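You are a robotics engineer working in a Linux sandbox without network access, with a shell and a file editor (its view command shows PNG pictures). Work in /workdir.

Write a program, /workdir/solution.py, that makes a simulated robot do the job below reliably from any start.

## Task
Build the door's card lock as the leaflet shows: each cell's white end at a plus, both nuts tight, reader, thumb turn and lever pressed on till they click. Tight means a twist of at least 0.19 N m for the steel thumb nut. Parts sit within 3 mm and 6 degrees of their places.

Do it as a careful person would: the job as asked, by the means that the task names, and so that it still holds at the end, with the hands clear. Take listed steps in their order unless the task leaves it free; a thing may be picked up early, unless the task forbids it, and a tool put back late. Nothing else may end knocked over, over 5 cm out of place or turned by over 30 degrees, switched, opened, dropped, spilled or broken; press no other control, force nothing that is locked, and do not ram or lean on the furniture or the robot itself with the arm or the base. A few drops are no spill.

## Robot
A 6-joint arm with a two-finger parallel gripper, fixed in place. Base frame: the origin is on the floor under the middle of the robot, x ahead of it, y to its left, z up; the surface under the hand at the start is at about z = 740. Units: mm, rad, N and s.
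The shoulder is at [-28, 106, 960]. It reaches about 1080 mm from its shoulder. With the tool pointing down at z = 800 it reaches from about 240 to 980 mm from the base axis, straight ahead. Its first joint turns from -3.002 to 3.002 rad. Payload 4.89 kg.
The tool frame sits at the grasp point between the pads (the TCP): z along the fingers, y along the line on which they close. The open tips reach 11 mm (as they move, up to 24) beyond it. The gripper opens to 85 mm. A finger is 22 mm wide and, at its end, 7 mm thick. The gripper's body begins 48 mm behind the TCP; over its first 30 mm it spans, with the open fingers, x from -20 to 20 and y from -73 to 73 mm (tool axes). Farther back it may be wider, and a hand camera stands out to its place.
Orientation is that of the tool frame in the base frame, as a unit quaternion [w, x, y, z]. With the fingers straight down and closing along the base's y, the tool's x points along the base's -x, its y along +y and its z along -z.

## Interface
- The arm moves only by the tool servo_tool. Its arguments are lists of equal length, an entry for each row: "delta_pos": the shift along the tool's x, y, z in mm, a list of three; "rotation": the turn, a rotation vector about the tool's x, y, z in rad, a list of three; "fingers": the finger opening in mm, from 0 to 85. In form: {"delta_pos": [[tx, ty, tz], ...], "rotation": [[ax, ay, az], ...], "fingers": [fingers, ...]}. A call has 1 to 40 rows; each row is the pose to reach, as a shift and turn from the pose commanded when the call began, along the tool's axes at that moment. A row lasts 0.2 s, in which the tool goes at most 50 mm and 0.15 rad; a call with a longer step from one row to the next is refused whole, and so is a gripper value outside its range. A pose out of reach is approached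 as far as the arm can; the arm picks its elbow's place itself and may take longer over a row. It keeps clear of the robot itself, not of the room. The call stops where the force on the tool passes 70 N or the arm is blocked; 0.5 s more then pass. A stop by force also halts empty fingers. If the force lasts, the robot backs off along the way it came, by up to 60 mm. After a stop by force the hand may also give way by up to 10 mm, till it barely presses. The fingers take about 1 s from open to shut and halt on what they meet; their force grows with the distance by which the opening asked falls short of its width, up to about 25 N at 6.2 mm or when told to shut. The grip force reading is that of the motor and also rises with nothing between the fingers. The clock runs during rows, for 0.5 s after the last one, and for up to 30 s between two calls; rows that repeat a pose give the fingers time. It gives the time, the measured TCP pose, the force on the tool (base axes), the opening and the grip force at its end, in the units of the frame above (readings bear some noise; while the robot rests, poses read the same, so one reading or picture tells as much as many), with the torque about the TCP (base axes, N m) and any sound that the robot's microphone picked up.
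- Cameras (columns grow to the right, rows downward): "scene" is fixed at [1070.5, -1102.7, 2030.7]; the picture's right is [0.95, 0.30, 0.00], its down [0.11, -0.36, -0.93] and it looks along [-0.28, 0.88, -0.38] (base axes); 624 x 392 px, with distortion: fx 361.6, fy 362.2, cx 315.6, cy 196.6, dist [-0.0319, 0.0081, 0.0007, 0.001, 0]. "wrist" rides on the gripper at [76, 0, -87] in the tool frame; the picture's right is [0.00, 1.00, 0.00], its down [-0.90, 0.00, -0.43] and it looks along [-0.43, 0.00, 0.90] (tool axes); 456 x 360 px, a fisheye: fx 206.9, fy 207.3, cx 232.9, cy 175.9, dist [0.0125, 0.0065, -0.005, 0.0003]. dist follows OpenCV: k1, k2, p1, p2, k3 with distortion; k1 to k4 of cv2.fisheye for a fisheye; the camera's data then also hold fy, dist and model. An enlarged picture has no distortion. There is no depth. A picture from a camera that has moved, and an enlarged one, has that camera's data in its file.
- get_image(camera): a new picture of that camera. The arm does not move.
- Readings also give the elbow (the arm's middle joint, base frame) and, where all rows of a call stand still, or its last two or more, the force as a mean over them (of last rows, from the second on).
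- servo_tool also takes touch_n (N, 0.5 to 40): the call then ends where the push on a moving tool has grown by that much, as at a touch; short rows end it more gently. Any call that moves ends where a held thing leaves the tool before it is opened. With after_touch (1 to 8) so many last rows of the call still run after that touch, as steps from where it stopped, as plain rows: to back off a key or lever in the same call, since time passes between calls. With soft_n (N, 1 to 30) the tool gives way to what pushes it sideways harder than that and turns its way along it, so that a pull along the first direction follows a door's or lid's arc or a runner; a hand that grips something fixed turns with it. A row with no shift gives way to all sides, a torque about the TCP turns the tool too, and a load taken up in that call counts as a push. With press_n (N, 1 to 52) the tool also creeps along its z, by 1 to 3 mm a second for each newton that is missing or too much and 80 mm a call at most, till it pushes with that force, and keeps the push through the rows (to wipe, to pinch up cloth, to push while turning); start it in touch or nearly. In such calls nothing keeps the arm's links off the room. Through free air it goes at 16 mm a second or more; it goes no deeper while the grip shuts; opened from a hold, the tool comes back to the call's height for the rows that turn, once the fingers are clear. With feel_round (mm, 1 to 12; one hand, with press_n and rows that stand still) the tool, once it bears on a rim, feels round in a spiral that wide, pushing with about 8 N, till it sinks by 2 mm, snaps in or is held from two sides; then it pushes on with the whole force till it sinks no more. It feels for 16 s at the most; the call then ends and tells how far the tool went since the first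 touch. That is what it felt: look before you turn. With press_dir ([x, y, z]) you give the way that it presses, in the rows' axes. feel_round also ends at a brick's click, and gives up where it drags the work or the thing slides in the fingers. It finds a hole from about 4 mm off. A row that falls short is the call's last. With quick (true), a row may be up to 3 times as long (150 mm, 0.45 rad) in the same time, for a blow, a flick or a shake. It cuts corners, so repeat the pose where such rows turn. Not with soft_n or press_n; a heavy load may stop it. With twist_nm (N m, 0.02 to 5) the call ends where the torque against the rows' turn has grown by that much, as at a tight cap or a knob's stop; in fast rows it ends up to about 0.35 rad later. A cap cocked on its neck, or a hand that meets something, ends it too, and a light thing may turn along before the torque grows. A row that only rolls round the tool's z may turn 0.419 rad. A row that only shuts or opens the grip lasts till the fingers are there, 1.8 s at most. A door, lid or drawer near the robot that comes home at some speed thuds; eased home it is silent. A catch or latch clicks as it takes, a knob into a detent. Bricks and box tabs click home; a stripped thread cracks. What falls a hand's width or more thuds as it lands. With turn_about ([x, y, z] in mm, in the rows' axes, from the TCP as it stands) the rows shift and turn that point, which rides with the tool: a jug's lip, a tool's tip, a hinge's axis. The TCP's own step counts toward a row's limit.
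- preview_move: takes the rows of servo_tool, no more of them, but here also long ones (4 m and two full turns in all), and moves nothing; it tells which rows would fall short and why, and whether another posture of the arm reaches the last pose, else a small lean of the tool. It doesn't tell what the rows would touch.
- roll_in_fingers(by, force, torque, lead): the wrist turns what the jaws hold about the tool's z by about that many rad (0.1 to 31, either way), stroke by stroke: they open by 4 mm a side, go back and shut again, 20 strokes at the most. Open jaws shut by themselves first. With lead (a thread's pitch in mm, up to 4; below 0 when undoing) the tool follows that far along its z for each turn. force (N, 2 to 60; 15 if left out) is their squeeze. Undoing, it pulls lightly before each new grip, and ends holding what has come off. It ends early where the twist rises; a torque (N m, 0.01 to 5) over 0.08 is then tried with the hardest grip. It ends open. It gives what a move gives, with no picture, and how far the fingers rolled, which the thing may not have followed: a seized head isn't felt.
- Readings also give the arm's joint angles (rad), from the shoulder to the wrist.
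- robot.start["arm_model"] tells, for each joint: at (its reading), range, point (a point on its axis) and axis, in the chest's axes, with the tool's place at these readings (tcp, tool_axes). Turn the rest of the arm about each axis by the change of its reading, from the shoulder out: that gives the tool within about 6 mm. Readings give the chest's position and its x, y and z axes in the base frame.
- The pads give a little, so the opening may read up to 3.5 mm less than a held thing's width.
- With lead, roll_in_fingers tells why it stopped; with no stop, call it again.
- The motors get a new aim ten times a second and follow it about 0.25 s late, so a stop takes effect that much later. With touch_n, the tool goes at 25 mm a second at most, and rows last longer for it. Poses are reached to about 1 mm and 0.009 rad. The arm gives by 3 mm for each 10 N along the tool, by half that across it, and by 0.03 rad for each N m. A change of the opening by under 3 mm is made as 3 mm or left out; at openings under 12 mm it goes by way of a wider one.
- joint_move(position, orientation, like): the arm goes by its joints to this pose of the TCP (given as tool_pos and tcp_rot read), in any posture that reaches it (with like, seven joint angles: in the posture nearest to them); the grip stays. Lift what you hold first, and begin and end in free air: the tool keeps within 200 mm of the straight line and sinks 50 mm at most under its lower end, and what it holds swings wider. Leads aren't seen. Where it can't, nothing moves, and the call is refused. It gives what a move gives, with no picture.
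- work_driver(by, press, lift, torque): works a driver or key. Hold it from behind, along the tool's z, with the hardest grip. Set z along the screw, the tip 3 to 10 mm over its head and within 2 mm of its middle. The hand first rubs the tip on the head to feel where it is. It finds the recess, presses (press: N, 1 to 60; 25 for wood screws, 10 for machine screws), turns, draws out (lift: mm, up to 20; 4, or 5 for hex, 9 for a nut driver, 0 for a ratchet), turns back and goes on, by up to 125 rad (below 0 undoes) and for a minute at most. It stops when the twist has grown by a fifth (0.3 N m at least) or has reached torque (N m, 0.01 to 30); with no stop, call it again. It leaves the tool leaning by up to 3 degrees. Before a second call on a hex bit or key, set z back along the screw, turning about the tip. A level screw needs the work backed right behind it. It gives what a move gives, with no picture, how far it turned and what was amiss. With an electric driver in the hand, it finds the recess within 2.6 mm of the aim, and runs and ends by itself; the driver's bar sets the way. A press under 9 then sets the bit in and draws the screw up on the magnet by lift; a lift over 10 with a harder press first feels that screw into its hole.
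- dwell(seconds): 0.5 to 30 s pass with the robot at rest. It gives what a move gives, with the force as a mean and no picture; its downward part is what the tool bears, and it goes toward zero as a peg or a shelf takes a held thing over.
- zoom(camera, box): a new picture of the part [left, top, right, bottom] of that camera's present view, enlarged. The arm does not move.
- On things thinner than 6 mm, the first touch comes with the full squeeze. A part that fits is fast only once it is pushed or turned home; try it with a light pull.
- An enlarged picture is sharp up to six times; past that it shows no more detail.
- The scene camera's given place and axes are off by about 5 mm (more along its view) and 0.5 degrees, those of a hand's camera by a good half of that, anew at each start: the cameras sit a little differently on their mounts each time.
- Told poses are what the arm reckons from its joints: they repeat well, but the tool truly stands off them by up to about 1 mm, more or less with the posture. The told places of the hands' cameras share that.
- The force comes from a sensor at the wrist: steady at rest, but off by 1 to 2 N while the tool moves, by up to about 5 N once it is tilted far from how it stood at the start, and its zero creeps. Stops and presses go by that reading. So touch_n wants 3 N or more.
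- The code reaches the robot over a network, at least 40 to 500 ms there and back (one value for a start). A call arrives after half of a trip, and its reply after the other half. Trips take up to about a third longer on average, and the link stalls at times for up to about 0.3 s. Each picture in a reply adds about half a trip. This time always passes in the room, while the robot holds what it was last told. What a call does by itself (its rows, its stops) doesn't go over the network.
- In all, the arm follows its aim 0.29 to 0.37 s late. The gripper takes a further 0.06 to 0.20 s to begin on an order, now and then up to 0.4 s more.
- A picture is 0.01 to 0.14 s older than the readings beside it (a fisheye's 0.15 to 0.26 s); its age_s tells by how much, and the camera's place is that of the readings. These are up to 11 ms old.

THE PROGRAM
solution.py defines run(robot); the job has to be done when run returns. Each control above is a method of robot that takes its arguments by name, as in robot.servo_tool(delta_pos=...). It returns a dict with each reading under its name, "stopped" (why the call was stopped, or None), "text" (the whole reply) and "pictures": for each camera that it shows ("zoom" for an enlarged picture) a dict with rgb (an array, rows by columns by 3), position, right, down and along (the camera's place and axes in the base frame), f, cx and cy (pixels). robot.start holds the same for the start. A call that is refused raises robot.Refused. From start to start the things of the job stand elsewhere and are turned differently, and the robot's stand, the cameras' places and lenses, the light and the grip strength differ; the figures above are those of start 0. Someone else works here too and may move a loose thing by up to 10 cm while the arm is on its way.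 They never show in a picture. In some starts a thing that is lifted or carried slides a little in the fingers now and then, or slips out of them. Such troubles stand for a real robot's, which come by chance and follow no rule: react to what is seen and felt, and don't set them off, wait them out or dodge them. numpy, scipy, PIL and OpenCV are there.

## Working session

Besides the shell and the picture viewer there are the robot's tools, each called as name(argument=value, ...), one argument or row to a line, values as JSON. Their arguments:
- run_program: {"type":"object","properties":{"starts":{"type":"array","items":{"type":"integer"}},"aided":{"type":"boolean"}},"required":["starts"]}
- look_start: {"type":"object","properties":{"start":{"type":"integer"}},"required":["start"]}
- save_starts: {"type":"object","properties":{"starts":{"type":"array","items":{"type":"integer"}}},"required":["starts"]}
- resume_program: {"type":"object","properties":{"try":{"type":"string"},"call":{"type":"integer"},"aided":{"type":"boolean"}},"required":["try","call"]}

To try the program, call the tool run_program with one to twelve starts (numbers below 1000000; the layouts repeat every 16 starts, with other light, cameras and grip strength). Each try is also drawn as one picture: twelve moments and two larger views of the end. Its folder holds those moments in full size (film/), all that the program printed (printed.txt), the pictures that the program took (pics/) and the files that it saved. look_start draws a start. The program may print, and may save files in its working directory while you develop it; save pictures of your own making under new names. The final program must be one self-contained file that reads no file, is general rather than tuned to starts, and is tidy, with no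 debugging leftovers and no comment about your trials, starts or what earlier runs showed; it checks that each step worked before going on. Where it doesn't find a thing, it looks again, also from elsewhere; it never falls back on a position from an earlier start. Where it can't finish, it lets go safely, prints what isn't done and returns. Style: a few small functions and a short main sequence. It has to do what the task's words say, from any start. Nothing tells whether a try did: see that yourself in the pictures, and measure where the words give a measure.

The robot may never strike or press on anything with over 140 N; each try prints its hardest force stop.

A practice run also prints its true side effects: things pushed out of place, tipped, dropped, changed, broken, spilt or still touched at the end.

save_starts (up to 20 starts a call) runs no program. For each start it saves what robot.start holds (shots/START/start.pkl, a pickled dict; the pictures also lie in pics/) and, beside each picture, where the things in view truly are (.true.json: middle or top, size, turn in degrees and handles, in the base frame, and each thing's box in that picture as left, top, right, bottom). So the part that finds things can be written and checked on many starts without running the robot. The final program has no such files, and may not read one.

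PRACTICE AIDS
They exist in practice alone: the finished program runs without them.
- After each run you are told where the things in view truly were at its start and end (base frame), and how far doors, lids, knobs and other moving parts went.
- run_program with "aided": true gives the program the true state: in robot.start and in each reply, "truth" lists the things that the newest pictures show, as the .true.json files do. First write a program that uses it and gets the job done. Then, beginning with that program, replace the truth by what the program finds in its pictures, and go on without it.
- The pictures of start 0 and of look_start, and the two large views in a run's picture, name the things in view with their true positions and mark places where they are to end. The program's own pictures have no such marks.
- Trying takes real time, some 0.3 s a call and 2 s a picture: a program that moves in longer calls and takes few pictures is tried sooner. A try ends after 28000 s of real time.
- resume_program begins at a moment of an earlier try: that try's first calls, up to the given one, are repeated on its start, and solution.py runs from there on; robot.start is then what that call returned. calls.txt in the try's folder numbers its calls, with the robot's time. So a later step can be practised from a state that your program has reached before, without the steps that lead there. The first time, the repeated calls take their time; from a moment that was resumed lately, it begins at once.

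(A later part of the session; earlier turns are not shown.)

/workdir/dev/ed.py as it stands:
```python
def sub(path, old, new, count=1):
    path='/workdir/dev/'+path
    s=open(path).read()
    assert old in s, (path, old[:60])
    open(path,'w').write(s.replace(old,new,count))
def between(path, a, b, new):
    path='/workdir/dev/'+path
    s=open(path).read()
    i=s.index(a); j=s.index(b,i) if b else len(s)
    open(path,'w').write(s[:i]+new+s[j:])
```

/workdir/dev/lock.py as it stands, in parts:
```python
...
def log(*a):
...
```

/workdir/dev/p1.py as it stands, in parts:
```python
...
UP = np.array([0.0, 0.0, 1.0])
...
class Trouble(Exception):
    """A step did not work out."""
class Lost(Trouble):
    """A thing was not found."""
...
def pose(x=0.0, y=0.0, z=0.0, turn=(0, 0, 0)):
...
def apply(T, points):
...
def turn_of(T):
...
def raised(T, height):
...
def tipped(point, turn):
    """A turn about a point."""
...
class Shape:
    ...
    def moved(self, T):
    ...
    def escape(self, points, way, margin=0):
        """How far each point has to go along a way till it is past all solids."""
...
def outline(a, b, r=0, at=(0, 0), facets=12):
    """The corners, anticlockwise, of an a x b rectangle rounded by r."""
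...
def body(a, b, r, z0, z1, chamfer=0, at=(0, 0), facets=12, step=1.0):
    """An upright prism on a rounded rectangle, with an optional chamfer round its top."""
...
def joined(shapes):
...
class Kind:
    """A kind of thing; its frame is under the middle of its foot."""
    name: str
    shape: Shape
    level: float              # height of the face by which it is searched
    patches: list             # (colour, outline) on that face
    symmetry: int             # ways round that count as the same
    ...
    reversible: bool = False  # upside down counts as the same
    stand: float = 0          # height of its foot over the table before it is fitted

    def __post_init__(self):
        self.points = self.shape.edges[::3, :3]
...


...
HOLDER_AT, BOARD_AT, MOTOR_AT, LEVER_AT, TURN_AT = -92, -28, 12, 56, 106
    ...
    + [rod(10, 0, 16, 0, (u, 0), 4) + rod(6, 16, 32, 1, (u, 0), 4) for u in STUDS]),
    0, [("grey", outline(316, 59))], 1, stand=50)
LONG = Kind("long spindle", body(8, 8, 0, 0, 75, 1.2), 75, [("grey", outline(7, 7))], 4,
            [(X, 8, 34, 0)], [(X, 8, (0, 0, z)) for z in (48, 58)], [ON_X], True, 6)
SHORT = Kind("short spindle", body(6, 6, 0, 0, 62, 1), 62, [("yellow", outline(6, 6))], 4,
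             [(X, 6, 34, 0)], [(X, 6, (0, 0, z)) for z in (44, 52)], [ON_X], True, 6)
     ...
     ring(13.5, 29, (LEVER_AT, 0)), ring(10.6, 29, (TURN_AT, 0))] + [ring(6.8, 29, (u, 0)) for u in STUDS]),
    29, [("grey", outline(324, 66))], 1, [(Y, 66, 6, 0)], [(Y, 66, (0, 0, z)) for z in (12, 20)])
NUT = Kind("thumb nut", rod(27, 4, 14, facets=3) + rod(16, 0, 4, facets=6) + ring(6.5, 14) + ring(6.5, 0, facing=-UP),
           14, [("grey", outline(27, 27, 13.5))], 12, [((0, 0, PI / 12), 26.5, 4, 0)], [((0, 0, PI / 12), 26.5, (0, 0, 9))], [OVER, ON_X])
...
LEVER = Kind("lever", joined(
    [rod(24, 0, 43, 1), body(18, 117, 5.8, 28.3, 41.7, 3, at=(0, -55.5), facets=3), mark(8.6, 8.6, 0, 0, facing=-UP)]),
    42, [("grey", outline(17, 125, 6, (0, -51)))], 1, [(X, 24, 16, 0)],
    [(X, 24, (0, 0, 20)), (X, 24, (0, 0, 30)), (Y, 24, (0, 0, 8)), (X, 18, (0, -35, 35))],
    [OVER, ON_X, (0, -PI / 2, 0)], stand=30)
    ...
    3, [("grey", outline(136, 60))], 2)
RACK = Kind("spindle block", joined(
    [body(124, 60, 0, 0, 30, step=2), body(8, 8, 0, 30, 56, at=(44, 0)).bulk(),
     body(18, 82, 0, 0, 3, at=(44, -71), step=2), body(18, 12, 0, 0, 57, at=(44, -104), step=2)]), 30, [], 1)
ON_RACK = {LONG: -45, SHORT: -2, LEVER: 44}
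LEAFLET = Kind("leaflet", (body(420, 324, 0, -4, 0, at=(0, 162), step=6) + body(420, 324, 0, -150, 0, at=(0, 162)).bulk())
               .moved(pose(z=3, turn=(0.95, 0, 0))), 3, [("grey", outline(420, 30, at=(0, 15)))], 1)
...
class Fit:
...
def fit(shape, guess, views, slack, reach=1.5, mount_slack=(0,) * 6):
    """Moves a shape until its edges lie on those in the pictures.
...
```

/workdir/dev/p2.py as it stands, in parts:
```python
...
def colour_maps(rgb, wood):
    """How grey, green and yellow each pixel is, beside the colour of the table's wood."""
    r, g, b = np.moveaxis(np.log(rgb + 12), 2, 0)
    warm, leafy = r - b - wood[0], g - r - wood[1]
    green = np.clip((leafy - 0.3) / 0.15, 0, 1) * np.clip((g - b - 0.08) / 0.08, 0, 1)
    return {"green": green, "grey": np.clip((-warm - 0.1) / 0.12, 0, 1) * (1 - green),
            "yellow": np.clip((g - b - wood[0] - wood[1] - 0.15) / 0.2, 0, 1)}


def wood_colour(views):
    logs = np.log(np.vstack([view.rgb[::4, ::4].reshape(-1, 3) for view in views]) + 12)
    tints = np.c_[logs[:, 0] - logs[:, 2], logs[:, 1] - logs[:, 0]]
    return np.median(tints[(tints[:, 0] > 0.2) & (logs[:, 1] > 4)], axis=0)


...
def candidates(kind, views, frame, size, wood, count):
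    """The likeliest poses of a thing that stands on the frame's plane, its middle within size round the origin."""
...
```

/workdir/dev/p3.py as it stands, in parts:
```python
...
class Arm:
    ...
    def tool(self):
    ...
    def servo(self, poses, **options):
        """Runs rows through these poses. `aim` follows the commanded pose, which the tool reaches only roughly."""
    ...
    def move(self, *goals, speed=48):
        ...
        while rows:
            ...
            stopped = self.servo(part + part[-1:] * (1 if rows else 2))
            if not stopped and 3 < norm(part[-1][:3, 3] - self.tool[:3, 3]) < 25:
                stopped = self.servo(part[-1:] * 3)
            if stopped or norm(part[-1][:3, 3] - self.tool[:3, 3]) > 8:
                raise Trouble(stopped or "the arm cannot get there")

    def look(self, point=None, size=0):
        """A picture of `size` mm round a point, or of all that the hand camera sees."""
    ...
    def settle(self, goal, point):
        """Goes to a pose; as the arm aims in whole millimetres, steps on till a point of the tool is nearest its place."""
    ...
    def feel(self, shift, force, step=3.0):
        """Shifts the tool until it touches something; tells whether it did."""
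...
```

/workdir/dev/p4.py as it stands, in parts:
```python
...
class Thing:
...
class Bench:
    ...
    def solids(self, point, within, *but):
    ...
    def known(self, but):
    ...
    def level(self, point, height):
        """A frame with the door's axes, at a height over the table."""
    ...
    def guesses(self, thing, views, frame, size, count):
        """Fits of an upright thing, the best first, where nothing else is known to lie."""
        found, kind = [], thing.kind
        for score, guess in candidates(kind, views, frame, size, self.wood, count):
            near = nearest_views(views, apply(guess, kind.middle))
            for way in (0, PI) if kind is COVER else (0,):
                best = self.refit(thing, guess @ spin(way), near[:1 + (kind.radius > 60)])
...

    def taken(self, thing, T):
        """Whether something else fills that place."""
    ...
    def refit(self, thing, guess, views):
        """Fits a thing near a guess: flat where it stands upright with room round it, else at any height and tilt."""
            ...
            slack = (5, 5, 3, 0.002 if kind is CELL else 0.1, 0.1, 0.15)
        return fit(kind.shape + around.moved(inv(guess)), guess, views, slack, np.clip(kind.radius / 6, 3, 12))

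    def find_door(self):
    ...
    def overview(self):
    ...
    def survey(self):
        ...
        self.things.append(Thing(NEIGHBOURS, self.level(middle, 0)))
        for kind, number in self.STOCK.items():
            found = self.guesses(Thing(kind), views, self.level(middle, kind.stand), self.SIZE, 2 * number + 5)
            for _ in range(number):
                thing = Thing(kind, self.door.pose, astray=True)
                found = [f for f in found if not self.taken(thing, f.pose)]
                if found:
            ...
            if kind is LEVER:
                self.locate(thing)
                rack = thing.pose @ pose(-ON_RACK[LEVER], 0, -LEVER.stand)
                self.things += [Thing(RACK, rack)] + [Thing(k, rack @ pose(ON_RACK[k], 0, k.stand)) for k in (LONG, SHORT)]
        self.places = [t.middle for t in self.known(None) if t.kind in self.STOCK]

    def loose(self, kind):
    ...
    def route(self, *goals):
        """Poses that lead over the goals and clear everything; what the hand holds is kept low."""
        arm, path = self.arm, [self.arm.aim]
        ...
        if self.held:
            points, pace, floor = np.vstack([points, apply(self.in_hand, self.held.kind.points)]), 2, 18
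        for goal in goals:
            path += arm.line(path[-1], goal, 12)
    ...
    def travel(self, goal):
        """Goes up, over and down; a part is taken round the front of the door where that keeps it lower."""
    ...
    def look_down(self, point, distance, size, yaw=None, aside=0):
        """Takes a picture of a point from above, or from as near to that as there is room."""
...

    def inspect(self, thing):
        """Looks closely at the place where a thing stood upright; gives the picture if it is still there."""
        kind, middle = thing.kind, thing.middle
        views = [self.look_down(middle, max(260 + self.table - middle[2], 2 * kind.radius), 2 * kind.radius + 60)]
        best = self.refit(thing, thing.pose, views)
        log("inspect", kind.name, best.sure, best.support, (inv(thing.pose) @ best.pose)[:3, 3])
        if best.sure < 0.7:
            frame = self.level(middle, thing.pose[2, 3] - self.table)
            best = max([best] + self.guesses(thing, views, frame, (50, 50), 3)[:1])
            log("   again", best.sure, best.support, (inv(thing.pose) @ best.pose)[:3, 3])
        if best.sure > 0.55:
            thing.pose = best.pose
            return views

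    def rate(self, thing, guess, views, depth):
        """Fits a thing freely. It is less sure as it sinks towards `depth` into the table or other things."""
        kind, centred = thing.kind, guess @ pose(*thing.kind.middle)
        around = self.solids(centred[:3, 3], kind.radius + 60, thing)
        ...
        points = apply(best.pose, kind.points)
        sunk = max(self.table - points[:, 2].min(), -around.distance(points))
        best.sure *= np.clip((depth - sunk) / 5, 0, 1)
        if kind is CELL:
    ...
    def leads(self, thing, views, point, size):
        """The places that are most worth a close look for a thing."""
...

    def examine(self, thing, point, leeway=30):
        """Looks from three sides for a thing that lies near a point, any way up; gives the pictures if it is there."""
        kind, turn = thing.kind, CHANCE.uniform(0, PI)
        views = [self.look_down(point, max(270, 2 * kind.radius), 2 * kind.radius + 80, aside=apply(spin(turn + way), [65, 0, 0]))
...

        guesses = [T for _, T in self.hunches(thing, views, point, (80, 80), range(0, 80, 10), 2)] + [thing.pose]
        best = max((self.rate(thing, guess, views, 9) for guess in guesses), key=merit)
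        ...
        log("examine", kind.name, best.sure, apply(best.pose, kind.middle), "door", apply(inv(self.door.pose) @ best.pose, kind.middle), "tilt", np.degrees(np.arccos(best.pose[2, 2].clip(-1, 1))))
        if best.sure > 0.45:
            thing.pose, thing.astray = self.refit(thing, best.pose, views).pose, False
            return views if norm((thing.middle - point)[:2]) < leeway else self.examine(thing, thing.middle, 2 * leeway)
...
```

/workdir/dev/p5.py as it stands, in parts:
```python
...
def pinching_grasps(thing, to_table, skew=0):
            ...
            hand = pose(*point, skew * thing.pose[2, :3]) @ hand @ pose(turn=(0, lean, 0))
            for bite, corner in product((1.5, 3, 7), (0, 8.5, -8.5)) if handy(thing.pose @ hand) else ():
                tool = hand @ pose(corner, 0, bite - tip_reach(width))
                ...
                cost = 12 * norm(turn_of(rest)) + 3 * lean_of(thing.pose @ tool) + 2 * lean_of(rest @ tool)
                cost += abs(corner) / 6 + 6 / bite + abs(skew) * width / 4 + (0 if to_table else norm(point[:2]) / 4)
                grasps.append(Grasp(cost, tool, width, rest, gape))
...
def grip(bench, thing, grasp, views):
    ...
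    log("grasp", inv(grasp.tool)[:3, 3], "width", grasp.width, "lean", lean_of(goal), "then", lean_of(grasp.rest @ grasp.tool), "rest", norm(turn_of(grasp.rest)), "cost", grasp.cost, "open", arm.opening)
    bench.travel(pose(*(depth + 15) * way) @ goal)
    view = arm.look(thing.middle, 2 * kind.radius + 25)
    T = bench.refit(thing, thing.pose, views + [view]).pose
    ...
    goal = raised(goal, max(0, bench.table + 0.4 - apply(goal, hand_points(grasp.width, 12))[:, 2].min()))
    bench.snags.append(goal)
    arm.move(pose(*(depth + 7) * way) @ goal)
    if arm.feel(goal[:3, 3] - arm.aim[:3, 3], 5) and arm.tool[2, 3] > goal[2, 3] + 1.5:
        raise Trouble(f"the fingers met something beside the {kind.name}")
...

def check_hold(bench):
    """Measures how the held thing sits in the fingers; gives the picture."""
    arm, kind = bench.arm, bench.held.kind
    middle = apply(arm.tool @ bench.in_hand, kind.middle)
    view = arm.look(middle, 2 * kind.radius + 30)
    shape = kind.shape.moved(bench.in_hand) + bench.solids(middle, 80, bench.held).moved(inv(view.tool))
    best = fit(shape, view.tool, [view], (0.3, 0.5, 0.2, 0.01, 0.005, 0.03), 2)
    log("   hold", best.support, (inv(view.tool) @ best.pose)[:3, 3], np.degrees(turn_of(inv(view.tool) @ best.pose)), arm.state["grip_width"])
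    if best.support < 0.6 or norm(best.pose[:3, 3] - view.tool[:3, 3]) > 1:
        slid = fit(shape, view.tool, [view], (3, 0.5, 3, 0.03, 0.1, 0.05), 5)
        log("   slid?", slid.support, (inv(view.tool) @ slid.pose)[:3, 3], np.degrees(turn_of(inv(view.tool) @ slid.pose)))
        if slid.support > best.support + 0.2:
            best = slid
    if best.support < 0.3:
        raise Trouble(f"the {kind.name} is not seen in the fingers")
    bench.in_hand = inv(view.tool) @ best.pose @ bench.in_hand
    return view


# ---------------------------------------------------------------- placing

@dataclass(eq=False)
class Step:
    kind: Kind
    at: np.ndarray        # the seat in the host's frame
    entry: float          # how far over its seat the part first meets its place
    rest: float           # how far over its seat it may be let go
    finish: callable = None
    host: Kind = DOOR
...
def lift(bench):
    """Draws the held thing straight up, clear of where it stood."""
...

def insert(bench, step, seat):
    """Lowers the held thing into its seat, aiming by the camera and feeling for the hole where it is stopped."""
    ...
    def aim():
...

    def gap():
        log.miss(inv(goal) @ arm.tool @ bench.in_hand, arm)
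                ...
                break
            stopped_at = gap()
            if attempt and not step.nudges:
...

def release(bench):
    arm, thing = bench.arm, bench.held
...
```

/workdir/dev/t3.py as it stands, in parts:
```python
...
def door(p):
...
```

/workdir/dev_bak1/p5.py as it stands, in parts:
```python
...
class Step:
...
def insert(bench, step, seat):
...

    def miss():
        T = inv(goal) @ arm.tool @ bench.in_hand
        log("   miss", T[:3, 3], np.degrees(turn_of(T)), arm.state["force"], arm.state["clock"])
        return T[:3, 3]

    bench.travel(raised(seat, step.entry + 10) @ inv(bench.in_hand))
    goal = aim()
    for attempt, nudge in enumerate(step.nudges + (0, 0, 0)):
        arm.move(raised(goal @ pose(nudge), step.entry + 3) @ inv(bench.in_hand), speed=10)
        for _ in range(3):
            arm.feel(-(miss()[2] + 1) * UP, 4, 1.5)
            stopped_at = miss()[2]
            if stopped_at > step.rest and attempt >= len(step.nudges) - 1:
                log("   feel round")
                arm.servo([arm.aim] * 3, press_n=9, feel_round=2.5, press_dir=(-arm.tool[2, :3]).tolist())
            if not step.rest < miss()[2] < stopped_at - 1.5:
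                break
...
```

View /workdir/pics/m.png

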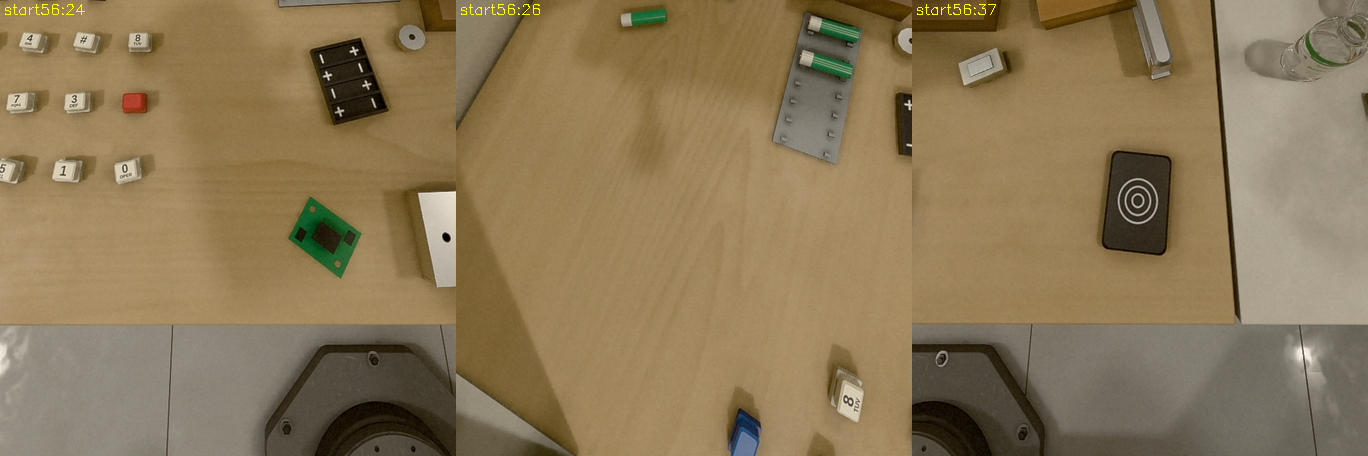

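```bash
cd /workdir/dev; cp -r /workdir/dev /workdir/dev_bak035; python - <<'E'
from ed import *
# p1: hollows, cover pinches
sub('p1.py','''    stand: float = 0          # height of its foot over the table before it is fitted
''','''    stand: float = 0          # height of its foot over the table before it is fitted
    hollows: Shape = field(default_factory=Shape)  # holes and pockets that its solids leave out
''')
sub('p1.py','''    0, [("grey", outline(316, 59))], 1, stand=50)
''','''    0, [("grey", outline(316, 59))], 1, stand=50, hollows=joined(
        body(a, b, 0, -7, 0, at=(u, 0), step=99)
        for a, b, u in ((77, 55, HOLDER_AT), (25, 41, MOTOR_AT), (9, 9, LEVER_AT), (7, 7, TURN_AT))))
''')
sub('p1.py','''[(Y, 66, 6, 0)], [(Y, 66, (0, 0, z)) for z in (12, 20)])''','''[(Y, 66, 6, 0)],
    [(Y, 66, (x, 0, z)) for x, z in ((0, 12), (0, 20), (0, 26), (16, 22), (-16, 22))])''')
sub('p1.py','''RACK = Kind("spindle block", joined(''','''ON_RACK = {LONG: -45, SHORT: -2, LEVER: 44}
RACK = Kind("spindle block", joined(''')
sub('p1.py','''at=(44, -104), step=2)]), 30, [], 1)
ON_RACK = {LONG: -45, SHORT: -2, LEVER: 44}
''','''at=(44, -104), step=2)]),
    30, [], 1, hollows=joined(body(9, 9, 0, 6, 56, at=(u, 0), step=99) for u in ON_RACK.values()))
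''')
# p2: dark counts as grey
sub('p2.py','''    """How grey, green and yellow each pixel is, beside the colour of the table's wood."""''','''    """How grey (or black), green and yellow each pixel is, beside the colour of the table's wood."""''')
sub('p2.py','''    return {"green": green, "grey": np.clip((-warm - 0.1) / 0.12, 0, 1) * (1 - green),
''','''    grey = np.clip(np.maximum((-warm - 0.1) / 0.12, (wood[2] - g - 0.7) / 0.25), 0, 1)
    return {"green": green, "grey": grey * (1 - green),
''')
sub('p2.py','''logs[:, 1] - logs[:, 0]]''','''logs[:, 1] - logs[:, 0], logs[:, 1]]''')
# p3: force check
sub('p3.py','''            if not stopped and 3 < norm(part[-1][:3, 3] - self.tool[:3, 3]) < 25:
                stopped = self.servo(part[-1:] * 3)
''','''            if not stopped and norm(self.state["force"]) < 8 and 3 < norm(part[-1][:3, 3] - self.tool[:3, 3]) < 25:
                stopped = self.servo(part[-1:] * 3)
            if norm(self.state["force"]) > 14:
                raise Trouble("the hand has met something")
''')
# p4
sub('p4.py','''        found, kind = [], thing.kind
        for score, guess in candidates(kind, views, frame, size, self.wood, count):
''','''        found, kind = [], thing.kind
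        free = [c for c in candidates(kind, views, frame, size, self.wood, 3 * count) if not self.taken(thing, c[1])]
        for score, guess in free[:count]:
''')
sub('p4.py','''        return fit(kind.shape + around.moved(inv(guess)), guess, views, slack, np.clip(kind.radius / 6, 3, 12))
''','''        best = fit(kind.shape + around.moved(inv(guess)), guess, views, slack, np.clip(kind.radius / 6, 3, 12))
        best.pose = raised(best.pose, max(0, self.table - apply(best.pose, kind.points)[:, 2].min()))
        return best
''')
sub('p4.py','''                thing = Thing(kind, self.door.pose, astray=True)
''','''                thing = Thing(kind, out_of_sight, astray=True)
''')
sub('p4.py','''        for kind, number in self.STOCK.items():
''','''        out_of_sight = self.door.pose @ pose(0, -150, -300)
        for kind, number in self.STOCK.items():
''')
sub('p4.py','''                self.locate(thing)
                rack = thing.pose @ pose(-ON_RACK[LEVER], 0, -LEVER.stand)
                self.things += [Thing(RACK, rack)] + [Thing(k, rack @ pose(ON_RACK[k], 0, k.stand)) for k in (LONG, SHORT)]
        self.places = [t.middle for t in self.known(None) if t.kind in self.STOCK]
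''','''                self.things += [Thing(k, out_of_sight) for k in (RACK, LONG, SHORT)]
                self.find_rack()
        self.places = [t.middle for t in self.known(None) if t.kind in self.STOCK]

    def find_rack(self):
        """The lever shows where the spindles' block stands, and so where the spindles are that were left in it."""
        lever, rack = self.loose(LEVER)[0], self.loose(RACK)[0]
        self.locate(lever)
        rack.pose = lever.pose @ pose(-ON_RACK[LEVER], 0, -LEVER.stand)
        for spindle in self.loose(LONG) + self.loose(SHORT):
            if not spindle.astray:
                spindle.pose = rack.pose @ pose(ON_RACK[spindle.kind], 0, spindle.kind.stand)
        return rack.pose
''')
between('p4.py','    def inspect(self','    def rate(self','''    def inspect(self, thing):
        """Looks closely at the place where a thing stood upright; gives the pictures if it is still there."""
        kind, middle, views = thing.kind, thing.middle, []
        distance, size = max(260 + self.table - middle[2], 2 * kind.radius), 2 * kind.radius + 60
        for aside in (0, -90):
            views.append(self.look_down(middle, distance, size, aside=aside * self.door.pose[:3, 1]))
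            best = self.refit(thing, thing.pose, views)
            log("inspect", kind.name, best.sure, best.support, (inv(thing.pose) @ best.pose)[:3, 3])
            if best.sure < 0.7:
                frame = self.level(middle, thing.pose[2, 3] - self.table)
                best = max([best] + self.guesses(thing, views[::-1], frame, (50, 50), 3)[:1])
                log("   again", best.sure, best.support, (inv(thing.pose) @ best.pose)[:3, 3])
            if best.sure > 0.55:
                thing.pose = best.pose
                return views

''')
sub('p4.py','''        sunk = max(self.table - points[:, 2].min(), -around.distance(points))
''','''        in_hollow = joined(t.kind.hollows.moved(t.pose) for t in self.things).escape(points, UP, 2) > 0
        sunk = max(self.table - points[:, 2].min(), -around.distance(np.where(in_hollow[:, None], 1e3, points)))
''')
between('p4.py','    def examine(self','        kind, turn = thing.kind','''    def examine(self, thing, point, hint, leeway=30):
        """Looks from three sides for a thing that lies near a point, any way up; gives the best fit and the pictures."""
''')
sub('p4.py','range(0, 80, 10), 2)] + [thing.pose]','range(0, 80, 10), 2)] + [hint]')
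between('p4.py','''        if best.sure > 0.45:
            thing.pose, thing.astray''',None,'''        middle = apply(best.pose, kind.middle)
        if best.sure > 0.45 and norm((middle - point)[:2]) > leeway:
            return self.examine(thing, middle, best.pose, 2 * leeway)
        return best, views

    def whereabouts(self, thing):
        """Places to look for a thing: where it was, round that place, and then all over the bench."""
        place = np.r_[thing.middle[:2], max(thing.middle[2], self.table)]
        if thing.astray:
            yield place
        yield from self.leads(thing, [self.look_down(place, 420, 350)], place, (330, 330))[:3]
        if thing.kind in (LONG, SHORT):
            yield apply(self.find_rack(), thing.kind.middle + [ON_RACK[thing.kind], 0, thing.kind.stand])
        yield from self.leads(thing, self.overview(), self.door.pose[:3, 3], self.SIZE)

    def locate(self, thing):
        """Finds a loose thing, and gives pictures of it."""
        views, sightings = not thing.astray and self.inspect(thing), []
        if views:
            return views
        for place in self.whereabouts(thing):
            best, views = self.examine(thing, place, thing.pose)
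            if best.sure > 0.45:
                sightings.append((best.sure - norm(place - thing.middle) / 2000, best, views))
            if best.sure > 0.6:
                sightings = sightings[-1:]
                break
        if not sightings:
            for other in self.things:
                other.astray |= other.kind in self.STOCK and not other.fitted
            raise Lost(f"the {thing.kind.name} was not found")
        _, best, views = max(sightings, key=lambda s: s[0])
        thing.pose, thing.astray = self.refit(thing, best.pose, views).pose, False
        return views
''')
sub('p4.py','''            points, pace, floor = np.vstack([points, apply(self.in_hand, self.held.kind.points)]), 2, 18
''','''            kind = self.held.kind
            slid = apply(self.in_hand, kind.points) + [0, 0, kind.height / 4]
            points, pace, floor = np.vstack([points, apply(self.in_hand, kind.points), slid[::2]]), 2, 18
''')
sub('p4.py','''"""Poses that lead over the goals and clear everything; what the hand holds is kept low."""''','''"""Poses that lead over the goals and clear everything; what the hand holds is kept low, with room to slide."""''')
# p5
sub('p5.py','product((1.5, 3, 7), (0, 8.5, -8.5))','product((0, 1.5, 3, 7), (0, 8.5, -8.5))')
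sub('p5.py','6 / bite +','8 / (1 + bite) +')
sub('p5.py','''    bench.travel(pose(*(depth + 15) * way) @ goal)
''','''    bench.snags.append(goal)
    bench.travel(pose(*(depth + 15) * way) @ goal)
''')
sub('p5.py','''    bench.snags.append(goal)
    arm.move(pose(*(depth + 7)''','''    arm.move(pose(*(depth + 7)''')
between('p5.py','def check_hold','# ---------------------------------------------------------------- placing','''def check_hold(bench):
    """Measures how the held thing sits in the fingers, in which it may have slid or turned; gives the picture."""
    arm, kind = bench.arm, bench.held.kind
    middle = apply(arm.tool @ bench.in_hand, kind.middle)
    view = arm.look(middle, 2 * kind.radius + 30)
    around = bench.solids(middle, 80, bench.held).moved(inv(view.tool))

    def fitted(in_hand, slack, reach, doubt=0):
        found = fit(kind.shape.moved(in_hand) + around, view.tool, [view], slack, reach)
        return Fit(found.sure - doubt, found.support, inv(view.tool) @ found.pose @ in_hand, found.mount)

    best = fitted(bench.in_hand, (0.3, 0.5, 0.2, 0.01, 0.005, 0.03), 2)
    log("   hold", best.support, best.sure, (best.pose @ inv(bench.in_hand))[:3, 3], np.degrees(turn_of(best.pose @ inv(bench.in_hand))), arm.state["grip_width"])
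    if best.sure < 0.62 or norm((best.pose @ inv(bench.in_hand))[:3, 3]) > 1:
        down = -view.tool[2, :3] * [1, 0, 1]
        slides = [pose(*far * down) @ bench.in_hand for far in np.arange(0, kind.height / 3 + 4, 2)]
        slid = max(fitted(T, (0.4, 0.5, 1, 0.01, 0.01, 0.03), 2, 0.12) for T in slides)
        turned = max(fitted(tipped((0, 0, 17), (0, turn, 0)) @ T, (3, 0.5, 3, 0.03, 0.1, 0.05), 5, 0.22)
                     for T in slides[::3] for turn in (0, 0.3, -0.3, 0.6, -0.6))
        log("   slid?", *[(round(f.sure, 2).item(), (f.pose - bench.in_hand)[:3, 3], np.degrees(turn_of(f.pose @ inv(bench.in_hand)))) for f in (slid, turned)], "TAKEN" * bool(max(slid, turned) > best))
        best = max(best, slid, turned)
    if best.support < 0.3:
        raise Trouble(f"the {kind.name} is not seen in the fingers")
    bench.in_hand = best.pose
    return view


''')
between('p5.py','''    def gap():''','''            stopped_at = gap()''','''    def miss():
        log.miss(inv(goal) @ arm.tool @ bench.in_hand, arm)
        return (arm.tool @ bench.in_hand - goal)[:3, 3]

    lift(bench)
    check_hold(bench)
    bench.travel(raised(seat, step.entry + 10 + kind.height / 3) @ inv(bench.in_hand))
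    goal, hover = aim(), step.entry + 3 + kind.height / 25
    for attempt, nudge in enumerate(step.nudges or [(0, 0)] * 5):
        arm.settle(raised(goal @ pose(*nudge), hover) @ inv(bench.in_hand), bench.in_hand[:3, 3])
        stopped_at = np.inf
        for _ in range(3):
            arm.feel(-(miss()[2] + 1) * UP, 4, 1.5)
            if not step.rest < miss()[2] < stopped_at - 1.5 or norm(miss()[:2]) > 3.5 or np.isfinite(stopped_at) and _ == 2:
                break
''')
s=open('p5.py').read()
print(s[s.index('def insert'):s.index('def release')])
E
```

```text
def insert(bench, step, seat):
    """Lowers the held thing into its seat, aiming by the camera and feeling for the hole where it is stopped."""
    arm, kind = bench.arm, step.kind

    def aim():
        view = check_hold(bench)
        return drift(bench, view, kind.shape.moved(view.tool @ bench.in_hand), step.host) @ seat

    def miss():
        log.miss(inv(goal) @ arm.tool @ bench.in_hand, arm)
        return (arm.tool @ bench.in_hand - goal)[:3, 3]

    lift(bench)
    check_hold(bench)
    bench.travel(raised(seat, step.entry + 10 + kind.height / 3) @ inv(bench.in_hand))
    goal, hover = aim(), step.entry + 3 + kind.height / 25
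    for attempt, nudge in enumerate(step.nudges or [(0, 0)] * 5):
        arm.settle(raised(goal @ pose(*nudge), hover) @ inv(bench.in_hand), bench.in_hand[:3, 3])
        stopped_at = np.inf
        for _ in range(3):
            arm.feel(-(miss()[2] + 1) * UP, 4, 1.5)
            if not step.rest < miss()[2] < stopped_at - 1.5 or norm(miss()[:2]) > 3.5 or np.isfinite(stopped_at) and _ == 2:
                break
            stopped_at = gap()
            if attempt and not step.nudges:
                log("   feel round")
                arm.servo([arm.aim] * 3, press_n=9, feel_round=2.5, press_dir=(-arm.tool[2, :3]).tolist())
            else:
                log("   wiggle")
                arm.wiggle()
        goal = aim()
        log("   height", height_over(kind, arm.tool @ bench.in_hand, goal))
        if height_over(kind, arm.tool @ bench.in_hand, goal) < step.rest + 0.8:
            return
        arm.move(raised(arm.aim, step.entry + 3 - gap()), speed=10)
    raise Trouble(f"the {kind.name} does not go into its place")
```

```bash
cd /workdir && ls dev && wc -l dev/p*.py && cat dev/p5.py
```

```text
ba7.pkl
base.py
e1.py
e2.py
e3.py
e4.py
e5.py
e6.py
e7.py
e8.py
e9.py
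ed.py
final.py
io2.py
lock.py
mk.sh
mont.py
p1.py
p2.py
p3.py
p4.py
p5.py
p6.py
p9.py
rp.py
strip.py
sum.sh
t1.py
t10.py
t11.py
t12.py
t13.py
t14.py
t15.py
t16.py
t17.py
t18.py
t19.py
t2.py
t20.py
t21.py
t22.py
t23.py
t24.py
t25.py
t26.py
t27.py
t3.py
t4.py
t5.py
t6.py
t7.py
t8.py
t9.py
vis0.py
x1.py
  436 dev/p1.py
   83 dev/p2.py
  162 dev/p3.py
  345 dev/p4.py
  280 dev/p5.py
  222 dev/p6.py
   96 dev/p9.py
 1624 total


# ---------------------------------------------------------------- picking

STEEPEST = 1.1  # the most that the hand leans


@dataclass
class Grasp:
    cost: float
    tool: np.ndarray  # the tool's pose in the thing's frame
    width: float
    rest: np.ndarray  # the thing's pose, as it is let go, in the frame of its seat
    gape: float = 0   # how much wider the thing is between the pads before it swings into line


def closings(kind, direction):
    """The hand pointing down and closing along a direction of a thing, in all the ways round that are alike."""
    ways = np.lcm(kind.symmetry, 2)
    return [spin(2 * PI * way / ways) @ pose(turn=direction) @ DOWN for way in range(ways)]


@lru_cache
def fitting_grasps(kind):
    """The ways to hold a kind of thing from above."""
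    grasps = []
    for rank, (direction, width, tips, side) in enumerate(kind.grips):
        for hand, lean, higher in product(closings(kind, direction), (0, 0.12, -0.12, 0.24, -0.24), (0, 1.5)):
            corner = side - 7 * lean / 0.24
            tool = (pose(z=tips + higher + (11 - abs(corner)) * abs(np.sin(lean))) @ hand
                    @ pose(turn=(0, lean, 0)) @ pose(-corner, 0, -tip_reach(width)))
            cost = 0.3 * rank + 10 * abs(lean) + 4 * (higher + max(0, tips - kind.grips[0][2]))
            grasps.append(Grasp(cost, tool, width, np.eye(4)))
    return grasps


def resting(kind, tool, width):
    """The most upright pose in which a hand can put a thing on the table; from there it tips into its seat."""
    axis = unit(np.cross(UP, tool[:3, 2]) + 1e-6 * tool[:3, 1])
    for tilt in np.arange(max(0, lean_of(tool) - STEEPEST + 0.01), PI, 0.1):
        T = pose(turn=tilt * axis)
        pivot = kind.points[apply(T, kind.points)[:, 2].argmin()]
        T = pose(*pivot * [1, 1, 0] - apply(T, pivot)) @ T
        if apply(T @ tool, hand_points(width + 5, 12))[:, 2].min() > 0:
            break
    return T


def pinching_grasps(thing, to_table, skew=0):
    """The ways to take a thing from any side that it shows; those that let it be put down upright are cheapest.

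    With a skew the hand stands turned by that much, and the thing swings into line as the fingers shut.
    """
    kind, grasps = thing.kind, []
    for direction, width, point in kind.pinches:
        gape = round(width / np.cos(skew) - width + 30 * abs(np.tan(skew)))
        for hand, lean in product(closings(kind, direction), np.arange(-PI, PI, PI / 24)) if width + gape < 80 else ():
            hand = pose(*point, skew * thing.pose[2, :3]) @ hand @ pose(turn=(0, lean, 0))
            for bite, corner in product((0, 1.5, 3, 7), (0, 8.5, -8.5)) if handy(thing.pose @ hand) else ():
                tool = hand @ pose(corner, 0, bite - tip_reach(width))
                rest = resting(kind, tool, width) if to_table else np.eye(4)
                cost = 12 * norm(turn_of(rest)) + 3 * lean_of(thing.pose @ tool) + 2 * lean_of(rest @ tool)
                cost += abs(corner) / 6 + 8 / (1 + bite) + abs(skew) * width / 4 + (0 if to_table else norm(point[:2]) / 4)
                grasps.append(Grasp(cost, tool, width, rest, gape))
    return grasps


def handy(tool):
    return lean_of(tool) < STEEPEST and abs(tool[2, 1]) < 0.6


def way_out(tool):
    """The steepest way along the pads."""
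    return unit(UP - tool[2, 1] * tool[:3, 1])


def room(bench, thing, T, grasp):
    """How far the hand, shut or slightly open, stays from all else when the thing is at T; -1 where it cannot be."""
    arm, tool, hand = bench.arm, T @ grasp.tool, hand_points(grasp.width + grasp.gape + 5, 3)
    if not (handy(tool) and arm.reaches(tool) and arm.reaches(raised(tool, 100))):
        return -1
    points, joints = apply(tool, np.vstack([hand, hand_points(grasp.width, 3)])), arm.posture(tool)[2]
    if points[:, 2].min() < bench.table + 0.4 or (bench.ground(joints, 60) > joints[:, 2]).any():
        return -1
    if thing.kind.shape.escape(apply(grasp.tool, hand), way_out(tool) @ T[:3, :3]).any():
        return -1
    return bench.solids(tool[:3, 3], 220, thing).distance(points)


def unseen(bench, thing, tool):
    """The share of a thing that others hide from the camera as the hand comes down on it."""
    eye = (raised(tool, 25) @ bench.arm.mount)[:3, 3]
    return bench.solids(thing.middle, 80, thing).hides(apply(thing.pose, thing.kind.points), eye).mean()


def choose_grasp(bench, thing, grasps, seats):
    """The best grasp that has room both where the thing lies and at one of the seats, and that seat."""
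    least, best = np.inf, None
    for grasp in sorted(grasps, key=lambda g: g.cost):
        if grasp.cost + 1 > least:
            break
        tool, here = thing.pose @ grasp.tool, room(bench, thing, thing.pose, grasp)
        if here < 0.5:
            continue
        snags = sum(norm((tool - other) * [15, 15, 15, 1]) < 5 for other in bench.snags)
        picking = grasp.cost + max(0, 6 - here) + 4 * unseen(bench, thing, tool) + 10 * snags
        for seat in seats if picking < least else ():
            rolls = [abs(bench.arm.posture(T)[1]) for T in (tool, seat @ grasp.rest @ grasp.tool)]
            cost = picking + 0.1 * sum(rolls) + max(0, max(rolls) - 2.5)
            if cost < least:
                there = room(bench, thing, raised(seat @ grasp.rest, 4.5), grasp)
                if there > 1.2 and cost + 3 * max(0, 2.4 - there) < least:
                    least, best = cost + 3 * max(0, 2.4 - there), (grasp, seat)
    return best


def grip(bench, thing, grasp, views):
    """Comes down on a thing, looks at it once more on the way, and grips it."""
    arm, kind, goal = bench.arm, thing.kind, thing.pose @ grasp.tool
    arm.opening = min(85, round(grasp.width + grasp.gape + np.clip(2 + 2 * room(bench, thing, thing.pose, grasp), 5, 9)))
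    depth = apply(thing.pose, kind.points)[:, 2].max() - apply(goal, hand_points(arm.opening, 12))[:, 2].min()
    way = way_out(goal) / way_out(goal)[2]
    log("grasp", inv(grasp.tool)[:3, 3], "width", grasp.width, "lean", lean_of(goal), "then", lean_of(grasp.rest @ grasp.tool), "rest", norm(turn_of(grasp.rest)), "cost", grasp.cost, "open", arm.opening)
    bench.snags.append(goal)
    bench.travel(pose(*(depth + 15) * way) @ goal)
    view = arm.look(thing.middle, 2 * kind.radius + 25)
    T = bench.refit(thing, thing.pose, views + [view]).pose
    seen = fit(kind.shape + bench.solids(thing.middle, 80, thing).moved(inv(T)), T, [view], (0.3,) * 3 + (0.003,) * 3, 0)
    log("pregrasp", kind.name, seen.support, (inv(thing.pose) @ T)[:3, 3], "z", T[2, 3] - bench.table, "tilt", np.degrees(np.arccos(T[2, 2].clip(-1, 1))))
    if seen.support < 0.4 * (1 - unseen(bench, thing, goal)):
        raise Trouble(f"the {kind.name} is not where it was")
    thing.pose, goal = T, T @ grasp.tool
    goal = raised(goal, max(0, bench.table + 0.4 - apply(goal, hand_points(grasp.width, 12))[:, 2].min()))
    arm.move(pose(*(depth + 7) * way) @ goal)
    if arm.feel(goal[:3, 3] - arm.aim[:3, 3], 5) and arm.tool[2, 3] > goal[2, 3] + 1.5:
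        raise Trouble(f"the fingers met something beside the {kind.name}")
    width = arm.grip(0)
    log("   grip", width, grasp.width, arm.state["force"], (inv(goal) @ arm.tool)[:3, 3])
    if not max(2, grasp.width - 8) < width < grasp.width + grasp.gape + 2:
        raise Trouble(f"the {kind.name} is not in the fingers")
    bench.snags.pop()
    bench.held, bench.in_hand = thing, inv(arm.tool) @ T
    bench.in_hand[1, 3] = inv(grasp.tool)[1, 3]


def check_hold(bench):
    """Measures how the held thing sits in the fingers, in which it may have slid or turned; gives the picture."""
    arm, kind = bench.arm, bench.held.kind
    middle = apply(arm.tool @ bench.in_hand, kind.middle)
    view = arm.look(middle, 2 * kind.radius + 30)
    around = bench.solids(middle, 80, bench.held).moved(inv(view.tool))

    def fitted(in_hand, slack, reach, doubt=0):
        found = fit(kind.shape.moved(in_hand) + around, view.tool, [view], slack, reach)
        return Fit(found.sure - doubt, found.support, inv(view.tool) @ found.pose @ in_hand, found.mount)

    best = fitted(bench.in_hand, (0.3, 0.5, 0.2, 0.01, 0.005, 0.03), 2)
    log("   hold", best.support, best.sure, (best.pose @ inv(bench.in_hand))[:3, 3], np.degrees(turn_of(best.pose @ inv(bench.in_hand))), arm.state["grip_width"])
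    if best.sure < 0.62 or norm((best.pose @ inv(bench.in_hand))[:3, 3]) > 1:
        down = -view.tool[2, :3] * [1, 0, 1]
        slides = [pose(*far * down) @ bench.in_hand for far in np.arange(0, kind.height / 3 + 4, 2)]
        slid = max(fitted(T, (0.4, 0.5, 1, 0.01, 0.01, 0.03), 2, 0.12) for T in slides)
        turned = max(fitted(tipped((0, 0, 17), (0, turn, 0)) @ T, (3, 0.5, 3, 0.03, 0.1, 0.05), 5, 0.22)
                     for T in slides[::3] for turn in (0, 0.3, -0.3, 0.6, -0.6))
        log("   slid?", *[(round(f.sure, 2).item(), (f.pose - bench.in_hand)[:3, 3], np.degrees(turn_of(f.pose @ inv(bench.in_hand)))) for f in (slid, turned)], "TAKEN" * bool(max(slid, turned) > best))
        best = max(best, slid, turned)
    if best.support < 0.3:
        raise Trouble(f"the {kind.name} is not seen in the fingers")
    bench.in_hand = best.pose
    return view


# ---------------------------------------------------------------- placing

@dataclass(eq=False)
class Step:
    kind: Kind
    at: np.ndarray        # the seat in the host's frame
    entry: float          # how far over its seat the part first meets its place
    rest: float           # how far over its seat it may be let go
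    finish: callable = None
    host: Kind = DOOR
    nudges: tuple = ()    # for parts that tip or wedge when the hand feels round: shifts to try in turn instead


def drift(bench, view, hidden_by, host=DOOR):
    """The small shift that takes the host, or the door with all that is on it, to where a picture shows it."""
    door = bench.door.pose
    lock = joined([(t.kind.shape if host in (DOOR, t.kind) else t.kind.shape.bulk()).moved(t.pose)
                   for t in bench.things if t.fitted] + [hidden_by.bulk()]).moved(inv(door))
    best = fit(lock, door, [view], (1, 1, 0.4, 0.001, 0.001, 0.003), 2)
    log("   drift", best.support, (inv(door) @ best.pose)[:3, 3], np.degrees(turn_of(inv(door) @ best.pose)[2]))
    return best.pose @ inv(door) if best.support > 0.4 else np.eye(4)


def height_over(kind, T, seat):
    """How far the highest side of a thing stands over its seat."""
    return (apply(T, kind.points) - apply(seat, kind.points))[:, 2].max()


def sits(thing, seat, height):
    """Whether a thing is at its seat and no more than a height over it."""
    miss = inv(seat) @ thing.pose
    turned = thing.kind.symmetry < 12 and abs(heading(miss)) > 0.09
    return norm(miss[:2, 3]) < 2.5 and not turned and height_over(thing.kind, thing.pose, seat) < height


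def lift(bench):
    """Draws the held thing straight up, clear of where it stood."""
    bench.arm.move(max(raised(bench.arm.aim, 20), bench.route()[0], key=lambda T: T[2, 3]), speed=15)


def insert(bench, step, seat):
    """Lowers the held thing into its seat, aiming by the camera and feeling for the hole where it is stopped."""
    arm, kind = bench.arm, step.kind

    def aim():
        view = check_hold(bench)
        return drift(bench, view, kind.shape.moved(view.tool @ bench.in_hand), step.host) @ seat

    def miss():
        log.miss(inv(goal) @ arm.tool @ bench.in_hand, arm)
        return (arm.tool @ bench.in_hand - goal)[:3, 3]

    lift(bench)
    check_hold(bench)
    bench.travel(raised(seat, step.entry + 10 + kind.height / 3) @ inv(bench.in_hand))
    goal, hover = aim(), step.entry + 3 + kind.height / 25
    for attempt, nudge in enumerate(step.nudges or [(0, 0)] * 5):
        arm.settle(raised(goal @ pose(*nudge), hover) @ inv(bench.in_hand), bench.in_hand[:3, 3])
        stopped_at = np.inf
        for _ in range(3):
            arm.feel(-(miss()[2] + 1) * UP, 4, 1.5)
            if not step.rest < miss()[2] < stopped_at - 1.5 or norm(miss()[:2]) > 3.5 or np.isfinite(stopped_at) and _ == 2:
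                break
            stopped_at = gap()
            if attempt and not step.nudges:
                log("   feel round")
                arm.servo([arm.aim] * 3, press_n=9, feel_round=2.5, press_dir=(-arm.tool[2, :3]).tolist())
            else:
                log("   wiggle")
                arm.wiggle()
        goal = aim()
        log("   height", height_over(kind, arm.tool @ bench.in_hand, goal))
        if height_over(kind, arm.tool @ bench.in_hand, goal) < step.rest + 0.8:
            return
        arm.move(raised(arm.aim, step.entry + 3 - gap()), speed=10)
    raise Trouble(f"the {kind.name} does not go into its place")


def release(bench):
    arm, thing = bench.arm, bench.held
    thing.pose, bench.held = arm.tool @ bench.in_hand, None
    arm.grip(arm.state["grip_width"] + 6)
    arm.move(raised(arm.aim, 45), speed=25)


def seated(bench, thing, seat, view=None):
    """Looks whether a thing sits in its seat; in doubt, also from the sides."""
    arm, kind = bench.arm, thing.kind
    middle, size = apply(seat, kind.middle), 2 * kind.radius + 60
    around = bench.solids(middle, 100, thing).moved(inv(seat))
    views = []
    for way in (None, 0.5, 2.6, 4.7):
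        if way:
            view = bench.look_down(middle, max(190, size), size, aside=apply(spin(heading(seat) + way), [90, 0, 0]))
        view = view or arm.look(middle, size)
        view.camera = inv(drift(bench, view, kind.shape.moved(seat))) @ view.camera
        views.append(view)
        slack = (1, 1, 2, 0.002 if kind is CELL else 0.05, 0.05, 0.05)
        best = max(fit(kind.shape + around, seat @ spin(yaw), views, slack, 3) for yaw in ((0, 0.17, -0.17) if kind is NUT else (0,)))
        miss = inv(seat) @ best.pose
        thing.pose, thing.astray = best.pose, best.support < 0.45 or kind is CELL and whiter_ahead(seat, views) < 0.2
        log("   verify", kind.name, best.support, miss[:3, 3], np.degrees(turn_of(miss)), height_over(kind, thing.pose, seat), whiter_ahead(seat, views) if kind is CELL else "")
        if not thing.astray and sits(thing, seat, 1.5 + 0.1 * len(views) + kind.radius / 200):
            thing.pose = seat @ pose(*miss[:2, 3]) @ spin(heading(miss))
            return True
    print(f"{kind.name}: it does not sit in its place")
    log("TROUBLE not seated", kind.name, "call", bench.arm.robot.calls)
    return False
```

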